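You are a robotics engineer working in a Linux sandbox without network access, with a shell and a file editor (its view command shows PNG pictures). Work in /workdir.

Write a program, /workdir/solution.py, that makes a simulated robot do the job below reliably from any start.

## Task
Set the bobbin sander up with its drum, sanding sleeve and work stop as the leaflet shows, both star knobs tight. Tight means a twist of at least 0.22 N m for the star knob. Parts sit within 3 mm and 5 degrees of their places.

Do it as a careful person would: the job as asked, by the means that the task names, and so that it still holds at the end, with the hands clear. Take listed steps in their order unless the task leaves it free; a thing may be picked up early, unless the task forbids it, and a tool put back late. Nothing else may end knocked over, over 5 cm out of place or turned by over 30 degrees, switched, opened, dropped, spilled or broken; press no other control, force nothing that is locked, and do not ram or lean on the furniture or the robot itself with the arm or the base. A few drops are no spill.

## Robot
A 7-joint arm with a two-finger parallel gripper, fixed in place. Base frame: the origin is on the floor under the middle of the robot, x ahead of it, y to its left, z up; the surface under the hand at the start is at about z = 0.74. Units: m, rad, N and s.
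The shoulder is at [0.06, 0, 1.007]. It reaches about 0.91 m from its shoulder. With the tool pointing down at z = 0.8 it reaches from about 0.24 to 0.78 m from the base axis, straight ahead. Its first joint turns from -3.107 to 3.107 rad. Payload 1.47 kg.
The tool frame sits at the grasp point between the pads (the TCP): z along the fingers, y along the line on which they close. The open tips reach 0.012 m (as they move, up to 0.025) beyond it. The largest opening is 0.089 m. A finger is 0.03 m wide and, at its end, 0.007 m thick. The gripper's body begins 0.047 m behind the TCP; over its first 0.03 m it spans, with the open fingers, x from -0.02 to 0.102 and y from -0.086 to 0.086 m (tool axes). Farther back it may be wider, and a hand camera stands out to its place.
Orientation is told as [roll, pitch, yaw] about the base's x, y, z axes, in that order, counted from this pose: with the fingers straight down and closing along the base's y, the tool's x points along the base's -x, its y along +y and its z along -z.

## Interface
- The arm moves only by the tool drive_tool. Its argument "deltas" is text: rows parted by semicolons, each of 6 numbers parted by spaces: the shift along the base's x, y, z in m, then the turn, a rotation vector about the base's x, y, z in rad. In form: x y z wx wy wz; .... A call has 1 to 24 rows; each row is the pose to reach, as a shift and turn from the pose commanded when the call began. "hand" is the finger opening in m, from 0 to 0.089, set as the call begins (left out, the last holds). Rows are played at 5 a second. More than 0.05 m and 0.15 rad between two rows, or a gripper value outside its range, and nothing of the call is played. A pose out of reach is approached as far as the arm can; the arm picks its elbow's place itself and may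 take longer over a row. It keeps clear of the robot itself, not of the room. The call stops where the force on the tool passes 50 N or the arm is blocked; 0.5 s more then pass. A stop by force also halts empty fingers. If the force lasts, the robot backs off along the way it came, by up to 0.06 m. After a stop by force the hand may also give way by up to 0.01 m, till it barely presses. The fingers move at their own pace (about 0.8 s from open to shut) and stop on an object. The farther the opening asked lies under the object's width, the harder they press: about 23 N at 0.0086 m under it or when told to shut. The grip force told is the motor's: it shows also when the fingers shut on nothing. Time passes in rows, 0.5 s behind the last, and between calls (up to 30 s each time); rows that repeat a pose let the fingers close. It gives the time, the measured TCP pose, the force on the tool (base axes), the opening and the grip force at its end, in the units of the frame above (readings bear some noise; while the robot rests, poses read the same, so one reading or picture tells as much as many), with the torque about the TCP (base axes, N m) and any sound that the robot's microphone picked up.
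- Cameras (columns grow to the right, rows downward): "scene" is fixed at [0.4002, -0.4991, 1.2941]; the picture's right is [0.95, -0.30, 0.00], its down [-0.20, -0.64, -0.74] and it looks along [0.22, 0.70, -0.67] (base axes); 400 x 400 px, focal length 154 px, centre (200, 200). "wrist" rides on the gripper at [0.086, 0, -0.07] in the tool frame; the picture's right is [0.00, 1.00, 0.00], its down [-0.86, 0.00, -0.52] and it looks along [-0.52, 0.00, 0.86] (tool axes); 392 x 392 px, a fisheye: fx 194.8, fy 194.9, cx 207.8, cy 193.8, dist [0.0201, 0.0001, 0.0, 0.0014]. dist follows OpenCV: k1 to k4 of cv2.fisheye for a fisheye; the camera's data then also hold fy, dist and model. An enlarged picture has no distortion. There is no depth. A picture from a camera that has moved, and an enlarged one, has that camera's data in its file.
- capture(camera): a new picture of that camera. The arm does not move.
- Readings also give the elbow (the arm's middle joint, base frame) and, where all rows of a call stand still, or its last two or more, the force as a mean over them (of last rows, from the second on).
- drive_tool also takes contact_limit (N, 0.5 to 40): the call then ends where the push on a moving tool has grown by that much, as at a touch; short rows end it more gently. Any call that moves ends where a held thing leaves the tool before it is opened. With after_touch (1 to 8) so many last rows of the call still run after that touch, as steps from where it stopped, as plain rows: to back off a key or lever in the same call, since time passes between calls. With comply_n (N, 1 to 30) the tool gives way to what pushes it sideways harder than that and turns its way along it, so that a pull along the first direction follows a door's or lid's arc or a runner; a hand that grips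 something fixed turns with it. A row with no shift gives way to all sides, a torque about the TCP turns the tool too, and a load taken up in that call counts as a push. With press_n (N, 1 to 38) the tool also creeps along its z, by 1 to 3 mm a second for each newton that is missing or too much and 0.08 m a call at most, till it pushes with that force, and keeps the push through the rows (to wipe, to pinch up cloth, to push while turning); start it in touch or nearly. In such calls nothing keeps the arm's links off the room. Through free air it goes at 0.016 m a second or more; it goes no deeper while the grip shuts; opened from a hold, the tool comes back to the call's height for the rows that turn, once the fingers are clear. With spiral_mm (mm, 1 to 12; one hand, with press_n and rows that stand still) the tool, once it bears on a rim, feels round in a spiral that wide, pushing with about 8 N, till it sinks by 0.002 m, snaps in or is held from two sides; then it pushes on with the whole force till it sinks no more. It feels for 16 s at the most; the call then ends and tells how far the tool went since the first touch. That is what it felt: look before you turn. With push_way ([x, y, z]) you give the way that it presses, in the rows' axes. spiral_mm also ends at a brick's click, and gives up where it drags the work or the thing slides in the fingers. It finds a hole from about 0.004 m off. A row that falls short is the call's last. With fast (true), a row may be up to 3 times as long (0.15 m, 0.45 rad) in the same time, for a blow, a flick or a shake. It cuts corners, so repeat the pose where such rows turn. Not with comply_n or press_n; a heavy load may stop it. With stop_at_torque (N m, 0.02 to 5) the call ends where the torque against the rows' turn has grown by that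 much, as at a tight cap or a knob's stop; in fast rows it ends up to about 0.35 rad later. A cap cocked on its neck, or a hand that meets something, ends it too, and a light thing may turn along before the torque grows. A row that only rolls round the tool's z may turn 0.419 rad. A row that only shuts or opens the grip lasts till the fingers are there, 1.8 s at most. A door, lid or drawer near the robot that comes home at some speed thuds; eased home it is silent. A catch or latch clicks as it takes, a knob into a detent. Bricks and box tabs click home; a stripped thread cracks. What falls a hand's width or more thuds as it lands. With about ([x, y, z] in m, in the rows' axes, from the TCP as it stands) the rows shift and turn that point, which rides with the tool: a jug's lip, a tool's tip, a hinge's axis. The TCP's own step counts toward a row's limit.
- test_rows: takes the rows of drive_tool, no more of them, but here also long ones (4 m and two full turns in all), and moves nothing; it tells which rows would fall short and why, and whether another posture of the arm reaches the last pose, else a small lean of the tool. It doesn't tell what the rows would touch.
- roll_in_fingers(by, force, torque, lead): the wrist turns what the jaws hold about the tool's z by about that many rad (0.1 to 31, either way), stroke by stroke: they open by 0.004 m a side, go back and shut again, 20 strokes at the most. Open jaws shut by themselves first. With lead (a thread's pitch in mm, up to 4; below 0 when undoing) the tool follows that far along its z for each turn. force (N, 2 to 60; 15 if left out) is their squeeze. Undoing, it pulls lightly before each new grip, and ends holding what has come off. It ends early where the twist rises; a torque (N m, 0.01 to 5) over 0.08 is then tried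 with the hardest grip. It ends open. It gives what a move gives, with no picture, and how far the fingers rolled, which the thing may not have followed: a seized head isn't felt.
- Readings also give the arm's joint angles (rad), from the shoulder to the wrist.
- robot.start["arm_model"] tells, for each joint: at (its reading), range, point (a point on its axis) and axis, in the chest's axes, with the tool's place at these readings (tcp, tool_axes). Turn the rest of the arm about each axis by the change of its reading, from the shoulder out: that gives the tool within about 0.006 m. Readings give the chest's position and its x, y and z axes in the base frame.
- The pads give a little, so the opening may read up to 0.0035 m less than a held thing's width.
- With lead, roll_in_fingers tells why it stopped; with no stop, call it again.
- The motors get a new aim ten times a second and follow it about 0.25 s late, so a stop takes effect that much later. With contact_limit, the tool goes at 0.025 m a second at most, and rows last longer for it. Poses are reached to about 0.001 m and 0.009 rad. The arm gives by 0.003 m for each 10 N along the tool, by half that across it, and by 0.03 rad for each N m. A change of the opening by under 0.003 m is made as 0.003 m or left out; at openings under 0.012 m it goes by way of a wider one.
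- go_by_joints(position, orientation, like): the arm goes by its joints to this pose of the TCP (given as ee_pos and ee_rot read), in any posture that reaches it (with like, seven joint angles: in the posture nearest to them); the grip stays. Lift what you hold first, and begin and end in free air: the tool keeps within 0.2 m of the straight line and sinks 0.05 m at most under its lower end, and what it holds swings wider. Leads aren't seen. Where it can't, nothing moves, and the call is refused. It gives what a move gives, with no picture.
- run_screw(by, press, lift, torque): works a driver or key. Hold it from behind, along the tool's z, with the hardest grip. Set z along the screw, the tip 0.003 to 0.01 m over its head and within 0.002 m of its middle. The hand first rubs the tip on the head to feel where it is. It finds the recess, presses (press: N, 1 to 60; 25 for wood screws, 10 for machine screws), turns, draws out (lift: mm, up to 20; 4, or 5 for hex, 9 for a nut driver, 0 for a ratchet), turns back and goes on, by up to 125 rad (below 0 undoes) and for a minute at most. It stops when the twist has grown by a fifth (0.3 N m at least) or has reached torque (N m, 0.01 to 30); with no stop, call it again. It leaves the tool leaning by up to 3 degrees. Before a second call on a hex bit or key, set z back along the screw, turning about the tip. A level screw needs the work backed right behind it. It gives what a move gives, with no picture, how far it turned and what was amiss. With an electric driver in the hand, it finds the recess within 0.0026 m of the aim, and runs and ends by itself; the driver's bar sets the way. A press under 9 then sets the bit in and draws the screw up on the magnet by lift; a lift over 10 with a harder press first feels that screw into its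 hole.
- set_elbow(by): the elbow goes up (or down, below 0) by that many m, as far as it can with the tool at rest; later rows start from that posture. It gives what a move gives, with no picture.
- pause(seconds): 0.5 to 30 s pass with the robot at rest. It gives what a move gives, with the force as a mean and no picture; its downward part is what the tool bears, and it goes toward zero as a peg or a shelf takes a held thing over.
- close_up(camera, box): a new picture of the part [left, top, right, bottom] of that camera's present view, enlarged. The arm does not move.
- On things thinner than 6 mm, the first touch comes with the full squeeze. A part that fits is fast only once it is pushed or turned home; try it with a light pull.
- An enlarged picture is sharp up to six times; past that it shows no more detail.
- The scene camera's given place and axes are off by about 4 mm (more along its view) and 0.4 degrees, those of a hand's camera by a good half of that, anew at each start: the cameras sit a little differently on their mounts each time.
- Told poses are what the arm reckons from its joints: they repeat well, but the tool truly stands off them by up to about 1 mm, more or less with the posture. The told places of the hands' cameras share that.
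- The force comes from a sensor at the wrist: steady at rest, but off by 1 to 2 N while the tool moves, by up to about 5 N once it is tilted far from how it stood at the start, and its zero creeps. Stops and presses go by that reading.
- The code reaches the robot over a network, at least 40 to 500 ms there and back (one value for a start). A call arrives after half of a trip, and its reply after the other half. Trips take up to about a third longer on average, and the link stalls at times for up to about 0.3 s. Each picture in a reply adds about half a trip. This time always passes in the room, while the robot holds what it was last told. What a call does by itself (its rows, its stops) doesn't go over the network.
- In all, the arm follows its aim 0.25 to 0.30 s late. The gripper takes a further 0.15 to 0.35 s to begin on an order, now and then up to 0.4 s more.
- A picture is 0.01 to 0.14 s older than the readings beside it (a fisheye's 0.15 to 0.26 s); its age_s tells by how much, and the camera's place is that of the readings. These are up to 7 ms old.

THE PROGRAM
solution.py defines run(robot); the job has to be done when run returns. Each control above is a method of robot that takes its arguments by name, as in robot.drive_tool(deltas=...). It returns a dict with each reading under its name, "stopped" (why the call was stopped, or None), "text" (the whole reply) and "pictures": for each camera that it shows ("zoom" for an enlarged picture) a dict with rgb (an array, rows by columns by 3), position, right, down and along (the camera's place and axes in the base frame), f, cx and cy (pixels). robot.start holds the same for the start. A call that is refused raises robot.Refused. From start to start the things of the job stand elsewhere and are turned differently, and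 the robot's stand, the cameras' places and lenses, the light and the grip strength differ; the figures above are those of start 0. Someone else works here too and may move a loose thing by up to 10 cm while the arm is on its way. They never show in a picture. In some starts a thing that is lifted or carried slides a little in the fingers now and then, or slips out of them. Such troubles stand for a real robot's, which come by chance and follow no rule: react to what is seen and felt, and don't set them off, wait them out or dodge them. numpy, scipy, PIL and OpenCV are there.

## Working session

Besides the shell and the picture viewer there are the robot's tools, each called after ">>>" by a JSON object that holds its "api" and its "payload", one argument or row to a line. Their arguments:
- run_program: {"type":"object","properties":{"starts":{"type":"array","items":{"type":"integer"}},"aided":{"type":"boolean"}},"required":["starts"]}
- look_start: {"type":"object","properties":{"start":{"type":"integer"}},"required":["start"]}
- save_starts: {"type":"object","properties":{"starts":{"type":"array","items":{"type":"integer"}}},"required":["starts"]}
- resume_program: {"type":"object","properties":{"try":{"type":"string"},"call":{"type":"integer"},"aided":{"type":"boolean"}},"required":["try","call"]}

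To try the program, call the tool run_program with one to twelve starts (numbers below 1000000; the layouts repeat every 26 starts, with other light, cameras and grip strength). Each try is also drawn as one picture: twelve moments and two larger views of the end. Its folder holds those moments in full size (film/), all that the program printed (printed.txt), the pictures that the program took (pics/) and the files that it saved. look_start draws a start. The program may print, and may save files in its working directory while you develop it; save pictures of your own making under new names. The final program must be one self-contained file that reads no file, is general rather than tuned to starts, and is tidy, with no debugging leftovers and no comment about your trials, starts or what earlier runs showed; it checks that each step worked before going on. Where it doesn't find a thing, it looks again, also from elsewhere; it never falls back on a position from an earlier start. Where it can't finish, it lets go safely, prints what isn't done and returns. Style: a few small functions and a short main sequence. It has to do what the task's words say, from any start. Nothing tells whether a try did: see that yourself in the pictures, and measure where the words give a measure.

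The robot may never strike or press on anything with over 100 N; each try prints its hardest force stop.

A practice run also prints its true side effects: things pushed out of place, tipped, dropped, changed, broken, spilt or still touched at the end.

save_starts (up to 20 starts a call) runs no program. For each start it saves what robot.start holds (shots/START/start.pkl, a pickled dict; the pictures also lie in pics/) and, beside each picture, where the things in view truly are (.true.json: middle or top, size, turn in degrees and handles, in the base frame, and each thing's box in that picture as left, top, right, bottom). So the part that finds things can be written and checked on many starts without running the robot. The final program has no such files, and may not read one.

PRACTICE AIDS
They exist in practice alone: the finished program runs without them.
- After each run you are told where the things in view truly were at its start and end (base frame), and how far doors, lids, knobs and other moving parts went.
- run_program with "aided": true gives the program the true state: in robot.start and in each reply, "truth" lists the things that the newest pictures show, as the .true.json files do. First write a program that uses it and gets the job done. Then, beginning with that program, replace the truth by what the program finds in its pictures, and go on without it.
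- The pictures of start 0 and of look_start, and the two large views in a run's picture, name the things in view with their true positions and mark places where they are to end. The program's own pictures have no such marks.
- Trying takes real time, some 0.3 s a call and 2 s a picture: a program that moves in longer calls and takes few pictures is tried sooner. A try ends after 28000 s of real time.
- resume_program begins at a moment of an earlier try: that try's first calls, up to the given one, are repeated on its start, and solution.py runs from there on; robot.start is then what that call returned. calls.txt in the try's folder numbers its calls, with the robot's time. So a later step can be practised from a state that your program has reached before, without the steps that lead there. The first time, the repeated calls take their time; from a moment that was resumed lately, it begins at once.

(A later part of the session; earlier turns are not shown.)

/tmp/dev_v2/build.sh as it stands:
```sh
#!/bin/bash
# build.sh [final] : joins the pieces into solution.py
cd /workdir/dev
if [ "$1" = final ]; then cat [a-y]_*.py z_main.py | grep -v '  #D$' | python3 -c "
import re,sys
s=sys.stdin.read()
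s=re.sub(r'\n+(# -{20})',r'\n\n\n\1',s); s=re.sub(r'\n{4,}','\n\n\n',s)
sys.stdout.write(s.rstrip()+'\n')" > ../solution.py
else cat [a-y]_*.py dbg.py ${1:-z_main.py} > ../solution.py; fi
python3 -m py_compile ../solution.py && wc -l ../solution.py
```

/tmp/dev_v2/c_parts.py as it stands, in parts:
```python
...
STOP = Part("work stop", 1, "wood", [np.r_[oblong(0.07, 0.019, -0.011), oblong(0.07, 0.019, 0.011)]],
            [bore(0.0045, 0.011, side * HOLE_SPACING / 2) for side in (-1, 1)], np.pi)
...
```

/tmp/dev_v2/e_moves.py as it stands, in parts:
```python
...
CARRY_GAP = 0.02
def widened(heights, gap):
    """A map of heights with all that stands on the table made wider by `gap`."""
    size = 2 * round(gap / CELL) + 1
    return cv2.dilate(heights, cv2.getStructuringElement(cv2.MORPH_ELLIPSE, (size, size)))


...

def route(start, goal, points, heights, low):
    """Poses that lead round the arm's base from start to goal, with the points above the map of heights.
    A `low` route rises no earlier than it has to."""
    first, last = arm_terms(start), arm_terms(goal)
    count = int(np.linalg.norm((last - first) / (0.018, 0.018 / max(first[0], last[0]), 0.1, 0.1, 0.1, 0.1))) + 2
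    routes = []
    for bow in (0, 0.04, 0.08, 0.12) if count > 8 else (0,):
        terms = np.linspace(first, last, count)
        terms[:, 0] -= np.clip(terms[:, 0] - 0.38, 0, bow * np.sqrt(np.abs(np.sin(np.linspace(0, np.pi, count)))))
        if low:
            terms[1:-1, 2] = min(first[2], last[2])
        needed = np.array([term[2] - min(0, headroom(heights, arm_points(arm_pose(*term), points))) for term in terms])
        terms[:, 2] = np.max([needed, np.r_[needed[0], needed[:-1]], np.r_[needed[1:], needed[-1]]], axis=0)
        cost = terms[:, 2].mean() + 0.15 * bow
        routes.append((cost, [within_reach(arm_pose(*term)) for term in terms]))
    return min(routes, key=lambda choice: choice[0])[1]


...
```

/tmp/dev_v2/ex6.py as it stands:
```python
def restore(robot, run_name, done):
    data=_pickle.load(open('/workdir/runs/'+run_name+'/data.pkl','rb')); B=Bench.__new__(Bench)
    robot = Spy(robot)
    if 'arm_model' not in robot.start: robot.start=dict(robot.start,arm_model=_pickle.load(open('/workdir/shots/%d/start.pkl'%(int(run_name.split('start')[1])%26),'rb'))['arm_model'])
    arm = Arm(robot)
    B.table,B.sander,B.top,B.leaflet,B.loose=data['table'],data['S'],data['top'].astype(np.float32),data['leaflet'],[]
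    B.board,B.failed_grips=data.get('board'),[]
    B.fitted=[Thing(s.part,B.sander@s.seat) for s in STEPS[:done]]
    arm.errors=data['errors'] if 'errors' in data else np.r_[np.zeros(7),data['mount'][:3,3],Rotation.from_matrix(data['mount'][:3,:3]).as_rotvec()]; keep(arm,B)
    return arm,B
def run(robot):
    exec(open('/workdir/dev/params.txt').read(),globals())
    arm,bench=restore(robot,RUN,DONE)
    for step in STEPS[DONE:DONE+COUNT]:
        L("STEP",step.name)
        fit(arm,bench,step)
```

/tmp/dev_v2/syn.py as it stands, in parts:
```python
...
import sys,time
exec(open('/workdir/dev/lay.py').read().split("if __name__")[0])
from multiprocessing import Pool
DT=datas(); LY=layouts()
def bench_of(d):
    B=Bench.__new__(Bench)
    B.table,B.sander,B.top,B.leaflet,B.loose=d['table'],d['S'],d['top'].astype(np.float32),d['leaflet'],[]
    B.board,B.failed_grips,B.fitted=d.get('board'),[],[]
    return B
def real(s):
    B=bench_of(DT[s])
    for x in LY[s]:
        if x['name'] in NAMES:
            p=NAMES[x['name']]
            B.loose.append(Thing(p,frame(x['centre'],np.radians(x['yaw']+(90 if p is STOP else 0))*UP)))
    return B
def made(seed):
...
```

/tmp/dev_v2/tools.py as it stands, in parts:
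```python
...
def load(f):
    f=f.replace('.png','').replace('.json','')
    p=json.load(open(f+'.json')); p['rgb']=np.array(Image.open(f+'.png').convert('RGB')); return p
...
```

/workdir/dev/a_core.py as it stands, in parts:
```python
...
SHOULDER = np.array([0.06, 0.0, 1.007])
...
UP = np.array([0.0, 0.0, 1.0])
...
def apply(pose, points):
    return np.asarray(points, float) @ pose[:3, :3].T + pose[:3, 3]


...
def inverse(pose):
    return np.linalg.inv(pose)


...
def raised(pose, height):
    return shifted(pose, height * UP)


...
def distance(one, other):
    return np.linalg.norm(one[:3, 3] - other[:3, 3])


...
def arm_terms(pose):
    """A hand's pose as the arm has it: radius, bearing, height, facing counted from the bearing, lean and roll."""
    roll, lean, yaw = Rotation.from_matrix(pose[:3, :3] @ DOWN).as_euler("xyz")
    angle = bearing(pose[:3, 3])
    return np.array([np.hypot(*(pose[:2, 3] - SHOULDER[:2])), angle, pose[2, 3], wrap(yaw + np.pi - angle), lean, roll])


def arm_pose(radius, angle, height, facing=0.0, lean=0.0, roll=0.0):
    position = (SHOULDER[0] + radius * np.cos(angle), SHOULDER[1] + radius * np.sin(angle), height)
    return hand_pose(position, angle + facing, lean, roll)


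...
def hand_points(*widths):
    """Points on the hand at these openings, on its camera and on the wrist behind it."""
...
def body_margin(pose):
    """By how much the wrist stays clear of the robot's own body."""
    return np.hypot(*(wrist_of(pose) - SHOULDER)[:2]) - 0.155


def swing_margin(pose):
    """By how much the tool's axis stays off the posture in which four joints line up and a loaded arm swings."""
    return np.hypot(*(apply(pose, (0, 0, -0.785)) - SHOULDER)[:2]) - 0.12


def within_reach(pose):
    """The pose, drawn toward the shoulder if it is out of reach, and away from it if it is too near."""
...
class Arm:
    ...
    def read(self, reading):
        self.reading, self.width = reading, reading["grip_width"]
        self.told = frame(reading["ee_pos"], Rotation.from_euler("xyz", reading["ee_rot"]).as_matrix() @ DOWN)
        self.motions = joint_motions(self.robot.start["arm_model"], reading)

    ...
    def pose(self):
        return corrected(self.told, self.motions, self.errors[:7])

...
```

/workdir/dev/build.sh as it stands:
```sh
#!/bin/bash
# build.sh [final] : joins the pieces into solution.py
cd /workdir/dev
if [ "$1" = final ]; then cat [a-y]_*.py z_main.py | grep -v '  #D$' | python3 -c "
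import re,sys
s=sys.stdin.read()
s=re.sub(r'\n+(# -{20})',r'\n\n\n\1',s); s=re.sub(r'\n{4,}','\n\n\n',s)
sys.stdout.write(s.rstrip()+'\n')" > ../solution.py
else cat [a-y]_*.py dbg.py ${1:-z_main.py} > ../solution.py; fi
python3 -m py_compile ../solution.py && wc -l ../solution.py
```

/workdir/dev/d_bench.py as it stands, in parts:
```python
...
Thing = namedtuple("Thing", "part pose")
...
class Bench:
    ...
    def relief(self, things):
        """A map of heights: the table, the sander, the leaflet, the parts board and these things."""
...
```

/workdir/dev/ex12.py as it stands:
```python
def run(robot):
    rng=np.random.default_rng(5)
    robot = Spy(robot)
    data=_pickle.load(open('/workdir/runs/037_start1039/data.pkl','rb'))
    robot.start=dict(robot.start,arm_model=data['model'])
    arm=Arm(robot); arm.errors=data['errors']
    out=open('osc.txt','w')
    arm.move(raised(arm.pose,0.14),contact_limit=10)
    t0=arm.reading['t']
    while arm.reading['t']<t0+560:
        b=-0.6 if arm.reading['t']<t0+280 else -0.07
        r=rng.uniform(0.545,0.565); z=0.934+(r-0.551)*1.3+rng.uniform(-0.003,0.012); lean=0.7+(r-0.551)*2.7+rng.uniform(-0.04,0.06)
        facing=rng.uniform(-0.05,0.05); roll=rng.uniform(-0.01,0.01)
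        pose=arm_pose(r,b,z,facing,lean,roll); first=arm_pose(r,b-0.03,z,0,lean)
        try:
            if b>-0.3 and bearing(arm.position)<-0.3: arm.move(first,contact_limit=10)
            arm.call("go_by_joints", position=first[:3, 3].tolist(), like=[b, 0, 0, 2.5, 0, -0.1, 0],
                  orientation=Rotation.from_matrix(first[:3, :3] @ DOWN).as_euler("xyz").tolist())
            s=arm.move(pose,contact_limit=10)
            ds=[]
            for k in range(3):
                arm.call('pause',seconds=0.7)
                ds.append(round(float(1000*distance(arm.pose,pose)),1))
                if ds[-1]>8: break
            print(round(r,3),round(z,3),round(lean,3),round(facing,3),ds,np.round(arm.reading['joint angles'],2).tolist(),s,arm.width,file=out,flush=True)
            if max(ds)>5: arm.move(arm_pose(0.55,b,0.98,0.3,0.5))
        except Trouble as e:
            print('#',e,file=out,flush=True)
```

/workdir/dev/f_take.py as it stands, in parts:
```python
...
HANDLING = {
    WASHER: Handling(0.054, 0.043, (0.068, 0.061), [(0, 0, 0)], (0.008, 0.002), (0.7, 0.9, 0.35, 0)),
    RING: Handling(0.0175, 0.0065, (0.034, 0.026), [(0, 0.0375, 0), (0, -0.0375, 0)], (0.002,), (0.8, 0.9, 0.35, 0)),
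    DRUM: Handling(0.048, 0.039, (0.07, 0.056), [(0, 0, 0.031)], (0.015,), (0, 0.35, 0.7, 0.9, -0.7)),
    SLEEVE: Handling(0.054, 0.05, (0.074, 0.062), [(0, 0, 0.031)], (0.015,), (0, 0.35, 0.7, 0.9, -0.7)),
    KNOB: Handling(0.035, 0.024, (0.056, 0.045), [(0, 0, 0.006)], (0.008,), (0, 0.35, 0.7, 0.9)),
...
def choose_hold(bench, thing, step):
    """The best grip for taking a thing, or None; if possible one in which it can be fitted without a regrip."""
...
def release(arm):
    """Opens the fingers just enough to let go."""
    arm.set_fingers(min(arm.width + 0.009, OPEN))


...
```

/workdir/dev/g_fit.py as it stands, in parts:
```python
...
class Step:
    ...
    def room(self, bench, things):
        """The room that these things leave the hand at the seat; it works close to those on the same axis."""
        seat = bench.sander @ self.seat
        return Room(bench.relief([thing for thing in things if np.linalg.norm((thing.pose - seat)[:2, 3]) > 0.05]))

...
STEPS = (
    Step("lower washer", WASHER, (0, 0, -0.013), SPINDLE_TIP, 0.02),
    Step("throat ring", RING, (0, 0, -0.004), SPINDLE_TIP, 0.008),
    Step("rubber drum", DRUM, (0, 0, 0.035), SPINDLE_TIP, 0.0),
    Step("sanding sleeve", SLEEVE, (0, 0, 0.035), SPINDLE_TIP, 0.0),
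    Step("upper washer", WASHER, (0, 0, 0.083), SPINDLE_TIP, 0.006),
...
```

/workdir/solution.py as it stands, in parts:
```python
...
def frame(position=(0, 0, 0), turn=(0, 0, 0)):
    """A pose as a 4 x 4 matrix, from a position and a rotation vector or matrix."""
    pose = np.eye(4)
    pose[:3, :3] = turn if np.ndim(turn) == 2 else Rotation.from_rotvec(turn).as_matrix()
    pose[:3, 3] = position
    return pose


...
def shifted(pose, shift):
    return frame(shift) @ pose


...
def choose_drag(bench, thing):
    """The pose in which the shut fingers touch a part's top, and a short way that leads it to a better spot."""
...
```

View /tmp/a.png

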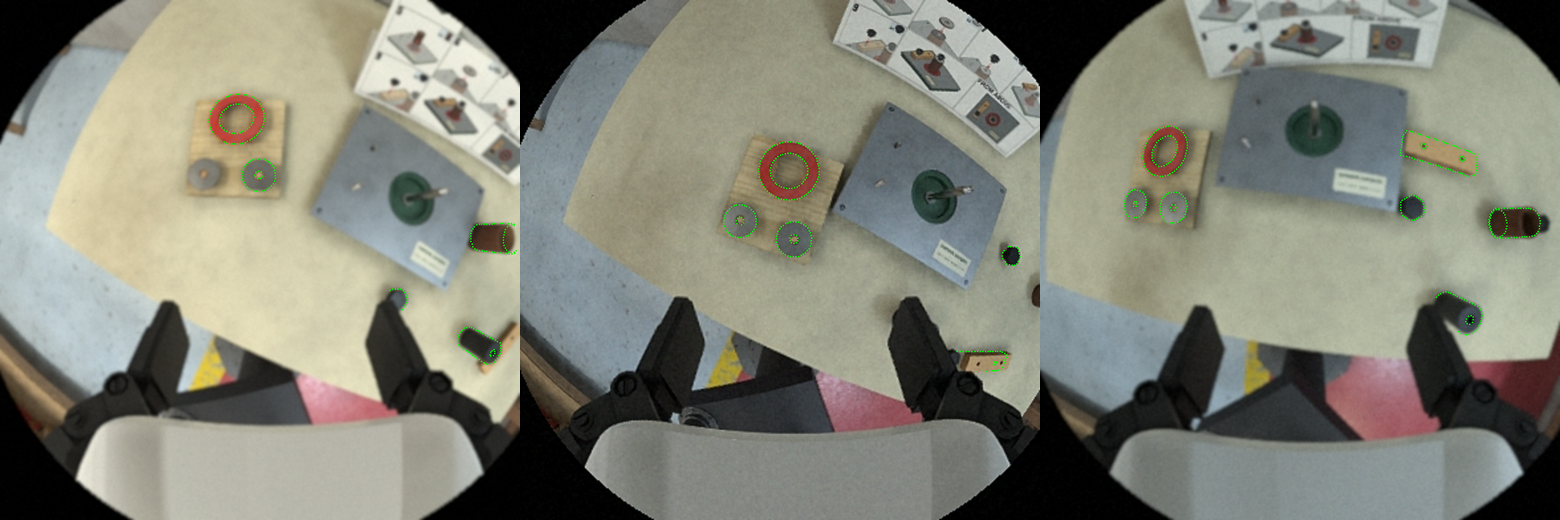

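```bash
cd /workdir && cat > dev/expo.py <<'EOF'
"""how long the planned carries stay near the lined-up posture"""
s=open('/workdir/dev/syn.py').read(); exec(s[:s.rindex("if __name")])
def ball(p): return np.linalg.norm(apply(p,(0,0,-0.785))-SHOULDER-0.5*UP)
def expo(B):
    notes=[]
    for step in STEPS:
        thing=min((t for t in B.loose if t.part is step.part),key=lambda t:np.hypot(*(t.pose[:2,3]-B.sander[:2,3])))
        g=choose_hold(B,thing,step); B.loose=[t for t in B.loose if t is not thing]
        if g:
            hold=inverse(g.part)@g.hand
            c=step.release(B,step.room(B,B.loose+B.fitted),hold)
            if c is None: notes.append(step.name+' regrip')
            else:
                goal=within_reach(raised(B.sander@c[3]@hold,step.entry+CARRY_GAP))
                heights=widened(B.relief(B.loose+B.fitted),0.016)+CARRY_GAP
                pts=np.r_[hand_points(HANDLING[step.part].width),apply(inverse(hold),step.part.bulk)]
                start=raised(g.hand,0.014); ps=[start]+route(start,goal,pts,heights,True)+[goal]
                T=sum(distance(a,b)/0.025 for a,b in zip(ps,ps[1:]) if ball(b)<0.08); m=min(map(ball,ps))
                if T or step.part is STOP or c[4]>0.05: notes.append('%s lean %.2f f %.2f>%.2f min %.2f %s%s'%(step.name,arm_terms(hold)[4],arm_terms(start)[3],arm_terms(goal)[3],m,'T=%.1f'%T if T else '',' HIGH' if c[4]>0.05 else ''))
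        else: notes.append(step.name+' NONE')
        B.fitted.append(Thing(step.part,B.sander@step.seat))
    return notes
for s in sorted(DT): print(s,expo(real(s)),flush=True)
for k in range(int(sys.argv[1])): print('made',k,[n for n in expo(made(k)) if 'T=' in n or 'regrip' in n],flush=True)
EOF
export OMP_NUM_THREADS=1 OPENBLAS_NUM_THREADS=1; time python3 dev/expo.py 20
```

```text
0 ['work stop lean 0.70 f 1.08>-0.40 min 0.03 T=3.6']
1 ['work stop regrip']
2 ['work stop lean 0.35 f 0.94>-0.21 min 0.29 ']
3 ['work stop lean 0.35 f 0.93>-0.21 min 0.29 ']
4 ['work stop lean 0.35 f -0.97>-0.12 min 0.23 ', "stud's star knob regrip"]
5 ['work stop lean 0.70 f -0.13>-0.29 min 0.10 ']
6 ['work stop lean 0.70 f 0.21>-0.17 min 0.02 T=7.8']
7 ['work stop lean 0.70 f 1.09>-0.41 min 0.11 ']
8 ['work stop lean 0.35 f 0.36>-0.12 min 0.13 ']
9 ['work stop lean 0.70 f -0.04>-0.41 min 0.09 ']
10 ['upper washer lean 0.70 f 0.17>0.10 min 0.08 T=3.1', 'work stop lean 0.70 f 1.48>-0.40 min 0.08 ', "stud's star knob regrip"]
11 ['work stop lean 0.70 f -0.41>-0.57 min 0.24 ']
12 ['work stop lean 0.70 f 1.30>-0.29 min 0.06 T=2.1']
13 ['lower washer lean 0.70 f -0.03>0.48 min 0.06 T=5.1', 'work stop lean 0.70 f -1.41>-0.40 min 0.21 ']
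14 ['work stop NONE']
15 ['work stop lean 0.70 f -1.44>-0.30 min 0.24 ']
16 ["spindle's star knob NONE", 'work stop lean 0.70 f -0.70>-0.37 min 0.20 ']
17 ['work stop lean 0.70 f -0.66>-0.25 min 0.19 ']
18 ['work stop lean 0.70 f 0.40>-0.29 min 0.07 T=4.1']
19 ['work stop lean 0.70 f 0.27>-0.25 min 0.11 ', "stud's star knob regrip"]
24 ['work stop lean 0.70 f 1.31>-0.56 min 0.08 ']
25 ["spindle's star knob regrip", 'work stop lean 0.35 f 0.48>-0.11 min 0.27 ']
made 0 ["spindle's star knob regrip", 'work stop lean 0.70 f 0.95>-0.29 min 0.06 T=4.5']
made 1 ['upper washer lean 0.70 f 0.17>0.10 min 0.08 T=3.1', "spindle's star knob regrip"]
made 2 ["spindle's star knob regrip", 'work stop lean 0.70 f 2.32>-0.29 min 0.05 T=2.2']
made 3 []
made 4 []
made 5 []
made 6 []
made 7 []
made 8 []
made 9 []
made 10 []
made 11 []
made 12 ['lower washer lean 0.70 f -0.03>0.48 min 0.06 T=5.1', 'work stop regrip']
made 13 []
made 14 []
made 15 ['work stop lean 0.70 f 0.49>-0.56 min 0.07 T=2.5', "stud's star knob regrip"]
made 16 []
made 17 ["stud's star knob regrip"]
made 18 ["spindle's star knob regrip"]
made 19 ['work stop lean 0.70 f 0.83>-0.30 min 0.07 T=2.0', "stud's star knob regrip"]
real	1m29.098s
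user	1m22.793s
sys	0m6.234s
```

```bash
cd /workdir && python3 - <<'EOF'
def sub(f,a,b):
    s=open(f).read(); assert s.count(a)==1,(f,a,s.count(a)); open(f,'w').write(s.replace(a,b))
sub('dev/a_core.py','SHOULDER)[:2]) - 0.12','SHOULDER)[:2]) - 0.1')
sub('dev/e_moves.py','''def route(start, goal, points, heights, low):
    """Poses that lead round the arm's base from start to goal, with the points above the map of heights.
    A `low` route rises no earlier than it has to."""''','''def route(start, goal, points, heights, loaded):
    """Poses that lead round the arm's base from start to goal, with the points above the map of heights.
    A `loaded` hand rises no earlier than it has to, and leans less where the arm would swing."""''')
sub('dev/e_moves.py','''        if low:
            terms[1:-1, 2] = min(first[2], last[2])
''','''        if loaded:
            terms[1:-1, 2] = min(first[2], last[2])
            for term in terms[1:]:
                while swing_margin(arm_pose(*term)) < 0:
                    term[4] -= 0.02
''')
EOF
dev/build.sh; export OMP_NUM_THREADS=1 OPENBLAS_NUM_THREADS=1; time python3 dev/expo.py 0; python3 - <<'EOF'
import re
s=open('/workdir/dev/params.txt','w').write("RUN='037_start1015';DONE=2;COUNT=2\n")
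EOF
sed -i "s/robot.start=dict(robot.start,arm_model=_pickle.load(open('\/workdir\/shots.*/robot.start=dict(robot.start,arm_model=data['model'])/" dev/ex6.py; dev/build.sh ex6.py; sed -n 215,232p runs/037_start1015/log.txt | cut -c1-150
```

```text
1558 ../solution.py
0 ['work stop lean 0.70 f 1.08>-0.40 min 0.10 ']
1 ['work stop regrip']
2 ['work stop lean 0.70 f 0.91>-0.20 min 0.11 ']
3 ['work stop lean 0.70 f 0.90>-0.20 min 0.11 ']
4 ['work stop lean 0.35 f -0.97>-0.12 min 0.23 ', "stud's star knob regrip"]
5 ['work stop lean 0.70 f -0.13>-0.29 min 0.10 ']
6 ['work stop lean 0.70 f 0.21>-0.17 min 0.10 ']
7 ['work stop lean 0.70 f 1.09>-0.41 min 0.11 ']
8 ['work stop lean 0.35 f 0.36>-0.12 min 0.13 ']
9 ['work stop lean 0.70 f -0.04>-0.41 min 0.09 ']
10 ['work stop lean 0.70 f 1.48>-0.40 min 0.10 ', "stud's star knob regrip"]
11 ['work stop lean 0.70 f -0.41>-0.57 min 0.24 ']
12 ['work stop lean 0.70 f 1.30>-0.29 min 0.12 ']
13 ['work stop lean 0.70 f -1.41>-0.40 min 0.21 ']
14 ['work stop NONE']
15 ['work stop lean 0.70 f -1.44>-0.30 min 0.24 ']
16 ["spindle's star knob NONE", 'work stop lean 0.70 f -0.70>-0.37 min 0.20 ']
17 ['work stop lean 0.70 f -0.66>-0.25 min 0.19 ']
18 ['work stop lean 0.70 f 0.40>-0.29 min 0.10 ']
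19 ['work stop lean 0.70 f 0.27>-0.25 min 0.11 ', "stud's star knob regrip"]
24 ['work stop lean 0.70 f 1.31>-0.56 min 0.10 ']
25 ["spindle's star knob regrip", 'work stop lean 0.35 f 0.48>-0.11 min 0.27 ']
1555 ../solution.py
  #140 close_up
    between rubber drum @140 [0.7095 0.2832 0.7851] q=0.87 tilt=[ 0.1 -0.2] | true [0.709, 0.283, 0.785] tilt 0 yaw -36.0 err=[0.5 0.2 0.1]
  #141 drive {'contact_limit': 4, 'n': 1} t=252.8 p=[0.7101, 0.282, 0.8245] r=[0.0, 0.002, -2.968] F=[0.1, 0.2, 0.3] T=[-0.03, 0.0, 0.01] w=0.0696 g=0
  #142 drive {'hand': 0.039, 'n': 6} t=255.2 p=[0.7102, 0.2825, 0.8249] r=[-0.005, -0.002, -2.969] F=[-0.3, 1.2, 1.0] T=[0.04, 0.01, 0.01] w=0.0444 g=
  #143 drive {'n': 3} t=256.5 p=[0.7101, 0.2818, 0.8379] r=[-0.003, -0.002, -2.969] F=[-0.1, -0.1, -1.8] T=[0.02, -0.03, 0.0] w=0.0444 g=15.1 J=[0.3, 
  #144 drive {'contact_limit': 10, 'n': 20} t=263.8 p=[0.6004, 0.3758, 0.872] r=[-0.002, 0.002, -2.651] F=[-0.5, 0.4, 2.1] T=[0.02, -0.01, 0.03] w=0.0
TROUBLE the rubber drum slipped out of the fingers
  #145 pause {'seconds': 0.5} t=264.9 p=[0.6003, 0.3759, 0.8722] r=[-0.003, 0.0, -2.651] F=[-0.5, 0.4, 0.9] T=[0.02, -0.03, 0.03] w=0.0391 g=0.4 J=[0.
  #146 capture
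  #147 pause {'seconds': 0.5} t=266.3 p=[0.6003, 0.3759, 0.8722] r=[-0.003, 0.0, -2.651] F=[-0.5, 0.3, 0.9] T=[0.02, -0.03, 0.02] w=0.0391 g=0.0 J=[0.
  #148 capture
    NOTE rubber drum [0.616, 0.368, 0.815] tilt 37
    NOTE rubber drum [0.616, 0.368, 0.815] tilt 37
  #149 drive {'n': 1} t=267.4 p=[0.6001, 0.3756, 0.8791] r=[-0.002, 0.0, -2.651] F=[0.0, 0.2, -0.2] T=[-0.03, -0.02, 0.01] w=0.0391 g=0.1 J=[0.4, 0.8,
  #150 drive {'hand': 0.089, 'n': 10} t=270.1 p=[0.492, 0.4352, 0.9318] r=[0.002, 0.004, -2.349] F=[-0.1, -0.1, 0.1] T=[0.02, -0.04, 0.01] w=0.0883 g=
  #151 pause {'seconds': 0.5} t=271.3 p=[0.4921, 0.4352, 0.9315] r=[0.002, 0.004, -2.349] F=[-0.2, -0.1, 0.1] T=[0.02, -0.04, 0.01] w=0.0883 g=0.0 J=[
  #152 pause {'seconds': 0.5} t=272.5 p=[0.4921, 0.4352, 0.9315] r=[0.002, 0.004, -2.349] F=[-0.2, -0.1, 0.1] T=[0.01, -0.04, 0.01] w=0.0883 g=0.0 J=[
  #153 capture
real	0m52.340s
user	0m48.722s
sys	0m3.604s
```

>>> {"api": "resume_program", "payload": {
  "try": "037_start1015",
  "call": 152,
  "aided": true
}}

```text
start 1015: the program ran to its end; ended at 550 s after 161 calls; force stops 0; side effects: none; picture: runs/044_start1015/film.png
truly, at the start (base frame, m): drum washer middle [0.192, 0.592, 0.765], turned -35.0 degrees; throat ring middle [0.284, 0.647, 0.766], turned -35.0 degrees; rubber drum middle [0.709, 0.283, 0.785], turned -36.0 degrees; sanding sleeve middle [0.769, 0.203, 0.785], turned 159.0 degrees; drum washer middle [0.265, 0.542, 0.765], turned -35.0 degrees; work stop middle [0.766, 0.398, 0.751], turned -126.0 degrees; star knob middle [0.659, 0.096, 0.753], turned 6.0 degrees; star knob middle [0.634, 0.173, 0.753], turned 115.0 degrees; parts board middle [0.259, 0.612, 0.753], turned -35.0 degrees
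truly, at the end (base frame, m): drum washer middle [0.192, 0.592, 0.765], turned -35.0 degrees; throat ring middle [0.491, 0.435, 0.762], turned -60.0 degrees; rubber drum middle [0.491, 0.435, 0.801], turned 59.0 degrees; sanding sleeve middle [0.492, 0.436, 0.801], turned -174.0 degrees; drum washer middle [0.491, 0.435, 0.753], turned -46.0 degrees; work stop middle [0.766, 0.398, 0.751], turned -126.0 degrees; star knob middle [0.659, 0.096, 0.753], turned 6.0 degrees; star knob middle [0.634, 0.173, 0.753], turned 115.0 degrees; leaflet middle [0.647, 0.719, 0.873], turned -47.0 degrees; parts board middle [0.259, 0.612, 0.753], turned -35.0 degrees
Trying again, as the rubber drum needs another hold.
Trying again, as the rubber drum needs another hold.
```

```bash
cd /workdir && grep -E "TROUBLE|NOTE|hold |close |drag|STEP|held|between|check" runs/044_start1015/log.txt | cut -c1-220 | head -60
```

```text
STEP rubber drum
    hold rubber drum 9.5 [ 0.6574  0.6241  0.8021 -1.3158 -0.0708  0.    ] (0.07,) 0.061
    close rubber drum @10 [0.593 0.385 0.79 ] q=0.75 tilt=[-44.5  36.1] | true [0.593, 0.384, 0.79] tilt 89 yaw 49.0 err=[0. 1. 0.]
    hold rubber drum 9.5 [ 0.6577  0.6244  0.8022 -1.3066 -0.0717 -0.0001] (0.07,) 0.061
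    between rubber drum @16 [0.5933 0.3843 0.7901] q=0.82 tilt=[ 44.6 -36. ] | true [0.593, 0.384, 0.79] tilt 89 yaw 49.0 err=[0.3 0.3 0.1]
TROUBLE the rubber drum needs another hold
    NOTE rubber drum [0.593, 0.384, 0.803] tilt 90
    NOTE rubber drum [0.593, 0.384, 0.803] tilt 90
    check rubber drum @33 [0.4929 0.4375 0.8018] q=0.17 tilt=[-0.2 -0.1] off=[ 2.3 -0.1  0.7] rot=[-0.1 -0.3  0. ] | true [0.503, 0.147, 0.763] tilt 90 yaw 110.0 err=[-10.1 290.5  38.8]
    check rubber drum @38 [0.4922 0.4383 0.8032] q=0.19 tilt=[-0.1 -0.3] off=[2.4 1.2 2.3] rot=[ 0.2 -0.3  0. ] | true [0.503, 0.147, 0.763] tilt 90 yaw 110.0 err=[-10.8 291.3  40.2]
    hold rubber drum 8.8 [ 0.4242  0.3189  0.7691  0.0301  0.8708 -0.    ] (0.07,) 0.418
    close rubber drum @44 [0.5034 0.1472 0.764 ] q=0.74 tilt=[53.7 19.9] | true [0.503, 0.147, 0.763] tilt 90 yaw 110.0 err=[0.4 0.2 1. ]
    hold rubber drum 8.8 [ 0.4234  0.317   0.7691  0.0369  0.8721 -0.0002] (0.07,) 0.418
    between rubber drum @49 [0.503  0.147  0.7641] q=0.80 tilt=[-53.8 -19.8] | true [0.503, 0.147, 0.763] tilt 90 yaw 110.0 err=[0.  0.  1.1]
TROUBLE the rubber drum needs another hold
    NOTE rubber drum [0.504, 0.147, 0.777] tilt 90
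    NOTE rubber drum [0.504, 0.147, 0.777] tilt 90
    check rubber drum @69 [0.4926 0.4371 0.8013] q=0.20 tilt=[-0.3 -0.1] off=[ 2.2 -0.4  0.3] rot=[-0.1 -0.3  0. ] | true [0.464, 0.132, 0.785] tilt 0 yaw 35.0 err=[ 28.6 305.1  16.3]
    check rubber drum @73 [0.4921 0.4384 0.8042] q=0.20 tilt=[-0.1 -0.4] off=[2.6 1.4 3.2] rot=[ 0.2 -0.4  0. ] | true [0.464, 0.132, 0.785] tilt 0 yaw 35.0 err=[ 28.1 306.4  19.2]
    hold rubber drum 0.0 [0.425  0.3158 0.8239 0.0333 0.     0.    ] (0.07,) 0.294
    close rubber drum @79 [0.4635 0.132  0.785 ] q=0.94 tilt=[ 0.  -0.1] | true [0.464, 0.132, 0.785] tilt 0 yaw 35.0 err=[-0.5  0.   0. ]
    hold rubber drum 0.0 [ 0.4246  0.3159  0.824   0.0332  0.0004 -0.0026] (0.07,) 0.294
    between rubber drum @85 [0.4639 0.1321 0.7851] q=0.90 tilt=[ 0.1 -0.2] | true [0.464, 0.132, 0.785] tilt 0 yaw 35.0 err=[-0.1  0.1  0.1]
    held rubber drum @93 [0.4926 0.4361 0.9336] q=0.72 tilt=[-0.7 -0.6] off=[ 1.4 -0.5  1.6] rot=[ 0.1 -0.9 -0. ] | true [0.491, 0.434, 0.932] tilt 0 yaw 60.0 err=[1.6 2.1 1.6]
    held rubber drum @98 [0.4916 0.4365 0.9196] q=0.74 tilt=[-0.4 -0.7] off=[ 0.2 -0.  -0.5] rot=[ 0.  -0.4  0. ] | true [0.49, 0.435, 0.919] tilt 0 yaw 60.0 err=[1.6 1.5 0.6]
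    held rubber drum @102 [0.491  0.4361 0.9197] q=0.72 tilt=[0.1 0.2] off=[-0.1 -0.1 -0.3] rot=[0.1 0.1 0. ] | true [0.489, 0.434, 0.919] tilt 1 yaw 60.0 err=[2.  2.1 0.7]
    check rubber drum @127 [0.4907 0.4348 0.8006] q=0.89 tilt=[ 0.1 -0.2] off=[-1.1 -0.6 -0.2] rot=[ 0.2 -0.1 -0. ] | true [0.491, 0.434, 0.801] tilt 0 yaw 60.0 err=[-0.3  0.8 -0.4]
STEP sanding sleeve
    hold sanding sleeve 0.7 [ 0.7337  0.2797  0.8269  0.0694  0.3499 -0.0001] (0.074,) 0.07
    close sanding sleeve @132 [0.7685 0.2035 0.7849] q=0.89 tilt=[-0.3 -0.2] | true [0.769, 0.203, 0.785] tilt 0 yaw 159.0 err=[-0.5  0.5 -0.1]
    hold sanding sleeve 0.7 [ 0.7329  0.2792  0.827   0.0692  0.3555 -0.0021] (0.074,) 0.072
    between sanding sleeve @137 [0.7686 0.2033 0.785 ] q=0.92 tilt=[-0.2 -0.3] | true [0.769, 0.203, 0.785] tilt 0 yaw 159.0 err=[-0.4  0.3 -0. ]
    held sanding sleeve @146 [0.4912 0.4344 0.9302] q=0.91 tilt=[0. 0.] off=[-0.5 -0.5 -1.8] rot=[ 0.  -0.2  0. ] | true [0.492, 0.435, 0.931] tilt 0 yaw -177.0 err=[-0.8 -0.6 -0.8]
    held sanding sleeve @151 [0.4913 0.4359 0.9198] q=0.91 tilt=[-0.  0.] off=[-0.   0.   0.2] rot=[-0. -0.  0.] | true [0.492, 0.436, 0.921] tilt 0 yaw -176.0 err=[-0.7 -0.1 -1.2]
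    check sanding sleeve @161 [0.491  0.4361 0.7993] q=0.95 tilt=[-0.1 -0.2] off=[-0.1  0.1 -1.8] rot=[ 0.1 -0.2  0. ] | true [0.492, 0.436, 0.801] tilt 0 yaw -174.0 err=[-1.   0.1 -1.7]
```

```bash
cd /workdir && echo "RUN='037_start1039';DONE=6;COUNT=2" > dev/params.txt
```

```text
(no output)
```

>>> {"api": "resume_program", "payload": {
  "try": "037_start1039",
  "call": 400,
  "aided": true
}}

```text
start 1039: the program ran to its end; ended at 1302 s after 146 calls; force stops 2, the hardest at 58 N; side effects: none; picture: runs/045_start1039/film.png
truly, at the start (base frame, m): drum washer middle [0.507, 0.294, 0.765], turned -112.0 degrees; throat ring middle [0.58, 0.216, 0.766], turned -112.0 degrees; rubber drum middle [0.715, -0.315, 0.785], turned 29.0 degrees; sanding sleeve middle [0.428, -0.193, 0.785], turned -113.0 degrees; drum washer middle [0.474, 0.212, 0.765], turned -112.0 degrees; work stop middle [0.512, -0.359, 0.751], turned -102.0 degrees; star knob middle [0.352, -0.408, 0.753], turned 15.0 degrees
truly, at the end (base frame, m): drum washer middle [0.605, -0.04, 0.849], turned -141.0 degrees; throat ring middle [0.604, -0.04, 0.762], turned -106.0 degrees; sanding sleeve middle [0.605, -0.041, 0.801], turned -78.0 degrees; work stop middle [0.604, 0.06, 0.777], turned 90.0 degrees; star knob middle [0.605, -0.04, 0.865], turned 25.0 degrees; star knob middle [0.567, 0.06, 0.801], turned 51.0 degrees; parts board middle [0.541, 0.232, 0.753], turned -112.0 degrees; leaflet middle [0.859, 0.012, 0.873], turned -99.0 degrees
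Trying again, as the work stop had to be drawn clear.
```

```bash
cd /workdir && grep -E "TROUBLE|NOTE work|hold |close |drag|STEP|held|between|check|spot work" runs/045_start1039/log.txt | cut -c1-200 | head -70
```

```text
STEP work stop
    spot work stop [ 0.6368 -0.2094  0.751 ] 1.0 0.81 0.82
    hold work stop NONE
    spot work stop [ 0.6374 -0.2099  0.7509] 1.0 0.69 0.93
    close work stop @9 [ 0.6372 -0.2101  0.751 ] q=0.95 tilt=[-0.  0.]
    hold work stop NONE
    drag [ 0.6143 -0.3491  0.7863  0.0873  0.      0.    ] [-0.   -0.03  0.  ]
TROUBLE the work stop had to be drawn clear
    check work stop @25 [0.6051 0.0586 0.7796] q=0.07 tilt=[ 0. -0.] off=[-0.5 -0.4  2. ] rot=[ 0.   0.  -0.4]
    check work stop @29 [0.6053 0.0589 0.7797] q=0.06 tilt=[ 0. -0.] off=[-0.3 -0.4  2. ] rot=[0.  0.  0.6]
    hold work stop NONE
    spot work stop [ 0.6395 -0.2386  0.7508] 1.0 0.79 0.88
    close work stop @35 [ 0.6392 -0.2387  0.7511] q=0.91 tilt=[-0.   0.1]
    hold work stop 1.2 [ 0.6021 -0.4079  0.7722  0.4151  0.3502  0.0016] (0.058,) 0.195
    between work stop @42 [ 0.6397 -0.239   0.751 ] q=0.94 tilt=[0.1 0.1]
    held work stop @51 [0.606  0.0574 0.8333] q=0.90 tilt=[-0.  0.] off=[-0.4 -1.  -0.3] rot=[0.2 0.1 0.3] | true [0.606, 0.059, 0.834] tilt 180 yaw 90.0 err=[-0.  -1.6 -0.7]
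    held work stop @56 [0.6051 0.0588 0.8228] q=0.92 tilt=[-0.1 -0.2] off=[0. 0. 0.] rot=[ 0.2 -0.   0. ] | true [0.605, 0.06, 0.824] tilt 180 yaw 90.0 err=[ 0.1 -1.2 -1.2]
    check work stop @67 [0.6031 0.059  0.7743] q=0.94 tilt=[-0.  0.] off=[-2.6 -0.2 -3.1] rot=[-0.  -0.   0.1] | true [0.604, 0.06, 0.777] tilt 180 yaw 90.0 err=[-0.9 -1.  -2.7]
STEP stud's star knob
    close star knob @73 [ 0.4999 -0.4916  0.7535] q=1.00 tilt=[-0.  0.] | true [0.5, -0.491, 0.753] tilt 0 yaw 10.0 err=[-0.1 -0.6  0.5]
    hold star knob 0.0 [ 0.6597 -0.8409  0.7758 -0.0319  0.0005  0.0001] (0.056,) 0.065
    between star knob @80 [ 0.5002 -0.4921  0.7535] q=0.79 tilt=[ 0.1 -0.1] | true [0.5, -0.491, 0.753] tilt 0 yaw 10.0 err=[ 0.2 -1.1  0.5]
    held star knob @88 [0.5672 0.058  0.8278] q=0.96 tilt=[ 0.8 -0.1] off=[-0.4 -0.9 -8.5] rot=[ 0.1  0.7 -0. ] | true [0.566, 0.059, 0.827] tilt 1 yaw 60.0 err=[ 1.2 -1.   0.8]
    held star knob @93 [0.5678 0.059  0.8247] q=0.98 tilt=[-0.1 -0.1] off=[ 0.  -0.2 -0. ] rot=[ 0.   0.1 -0.1] | true [0.566, 0.06, 0.824] tilt 0 yaw 60.0 err=[ 1.8 -1.   0.7]
    check star knob @102 [0.5682 0.0588 0.8098] q=0.77 tilt=[-0.  0.] off=[ 0.5 -0.1  7.8] rot=[-0.  -0.   1.8] | true [0.567, 0.06, 0.809] tilt 0 yaw 60.0 err=[ 1.2 -1.2  0.8]
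    check star knob @146 [0.5682 0.059  0.8021] q=0.78 tilt=[-0. -0.] off=[ 0.5 -0.   0.3] rot=[ 0. -0. -8.] | true [0.567, 0.06, 0.801] tilt 0 yaw 51.0 err=[ 1.2 -1.   1.1]
```

```bash
cd /workdir && dev/build.sh >/dev/null && cat > /tmp/an9.py <<'EOF'
s=open('/workdir/dev/syn.py').read(); exec(s[:s.rindex("if __name")])
B=bench_of(pickle.load(open('/workdir/runs/037_start1039/data.pkl','rb'))); B.fitted=[Thing(s.part,B.sander@s.seat) for s in STEPS[:6]]
thing=Thing(STOP,frame([0.736,-0.015,0.751],np.radians(269)*UP)); B.loose=[thing]
for k in range(12):
    g=choose_hold(B,thing,STEPS[6])
    if g: print('grip',arm_terms(g.hand)); break
    touch,way=choose_drag(B,thing); print(np.round(thing.pose[:3,3],3),np.round(arm_terms(touch),2),np.round(way,3))
    thing=Thing(STOP,shifted(thing.pose,way)); B.loose=[thing]
EOF
python3 /tmp/an9.py; dev/build.sh final; python3 dev/lint.py; grep -n "#D\|L(\|D(" solution.py | head
```

```text
[ 0.736 -0.015  0.751] [ 0.67 -0.02  0.79 -0.5   0.7   0.  ] [0.008 0.029 0.   ]
[0.744 0.014 0.751] [ 0.68  0.02  0.79 -0.28  0.7   0.  ] [0.   0.03 0.  ]
[0.744 0.044 0.751] [ 0.68  0.06  0.79 -0.06  0.7   0.  ] [0.   0.03 0.  ]
[0.744 0.074 0.751] [ 0.68  0.11  0.79 -0.11  0.7   0.  ] [0.   0.03 0.  ]
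grip [ 0.7029  0.2281  0.7761 -1.8164  0.      0.    ]
1488 ../solution.py
unused globals set()
unused attrs set() {'__init__'}
```

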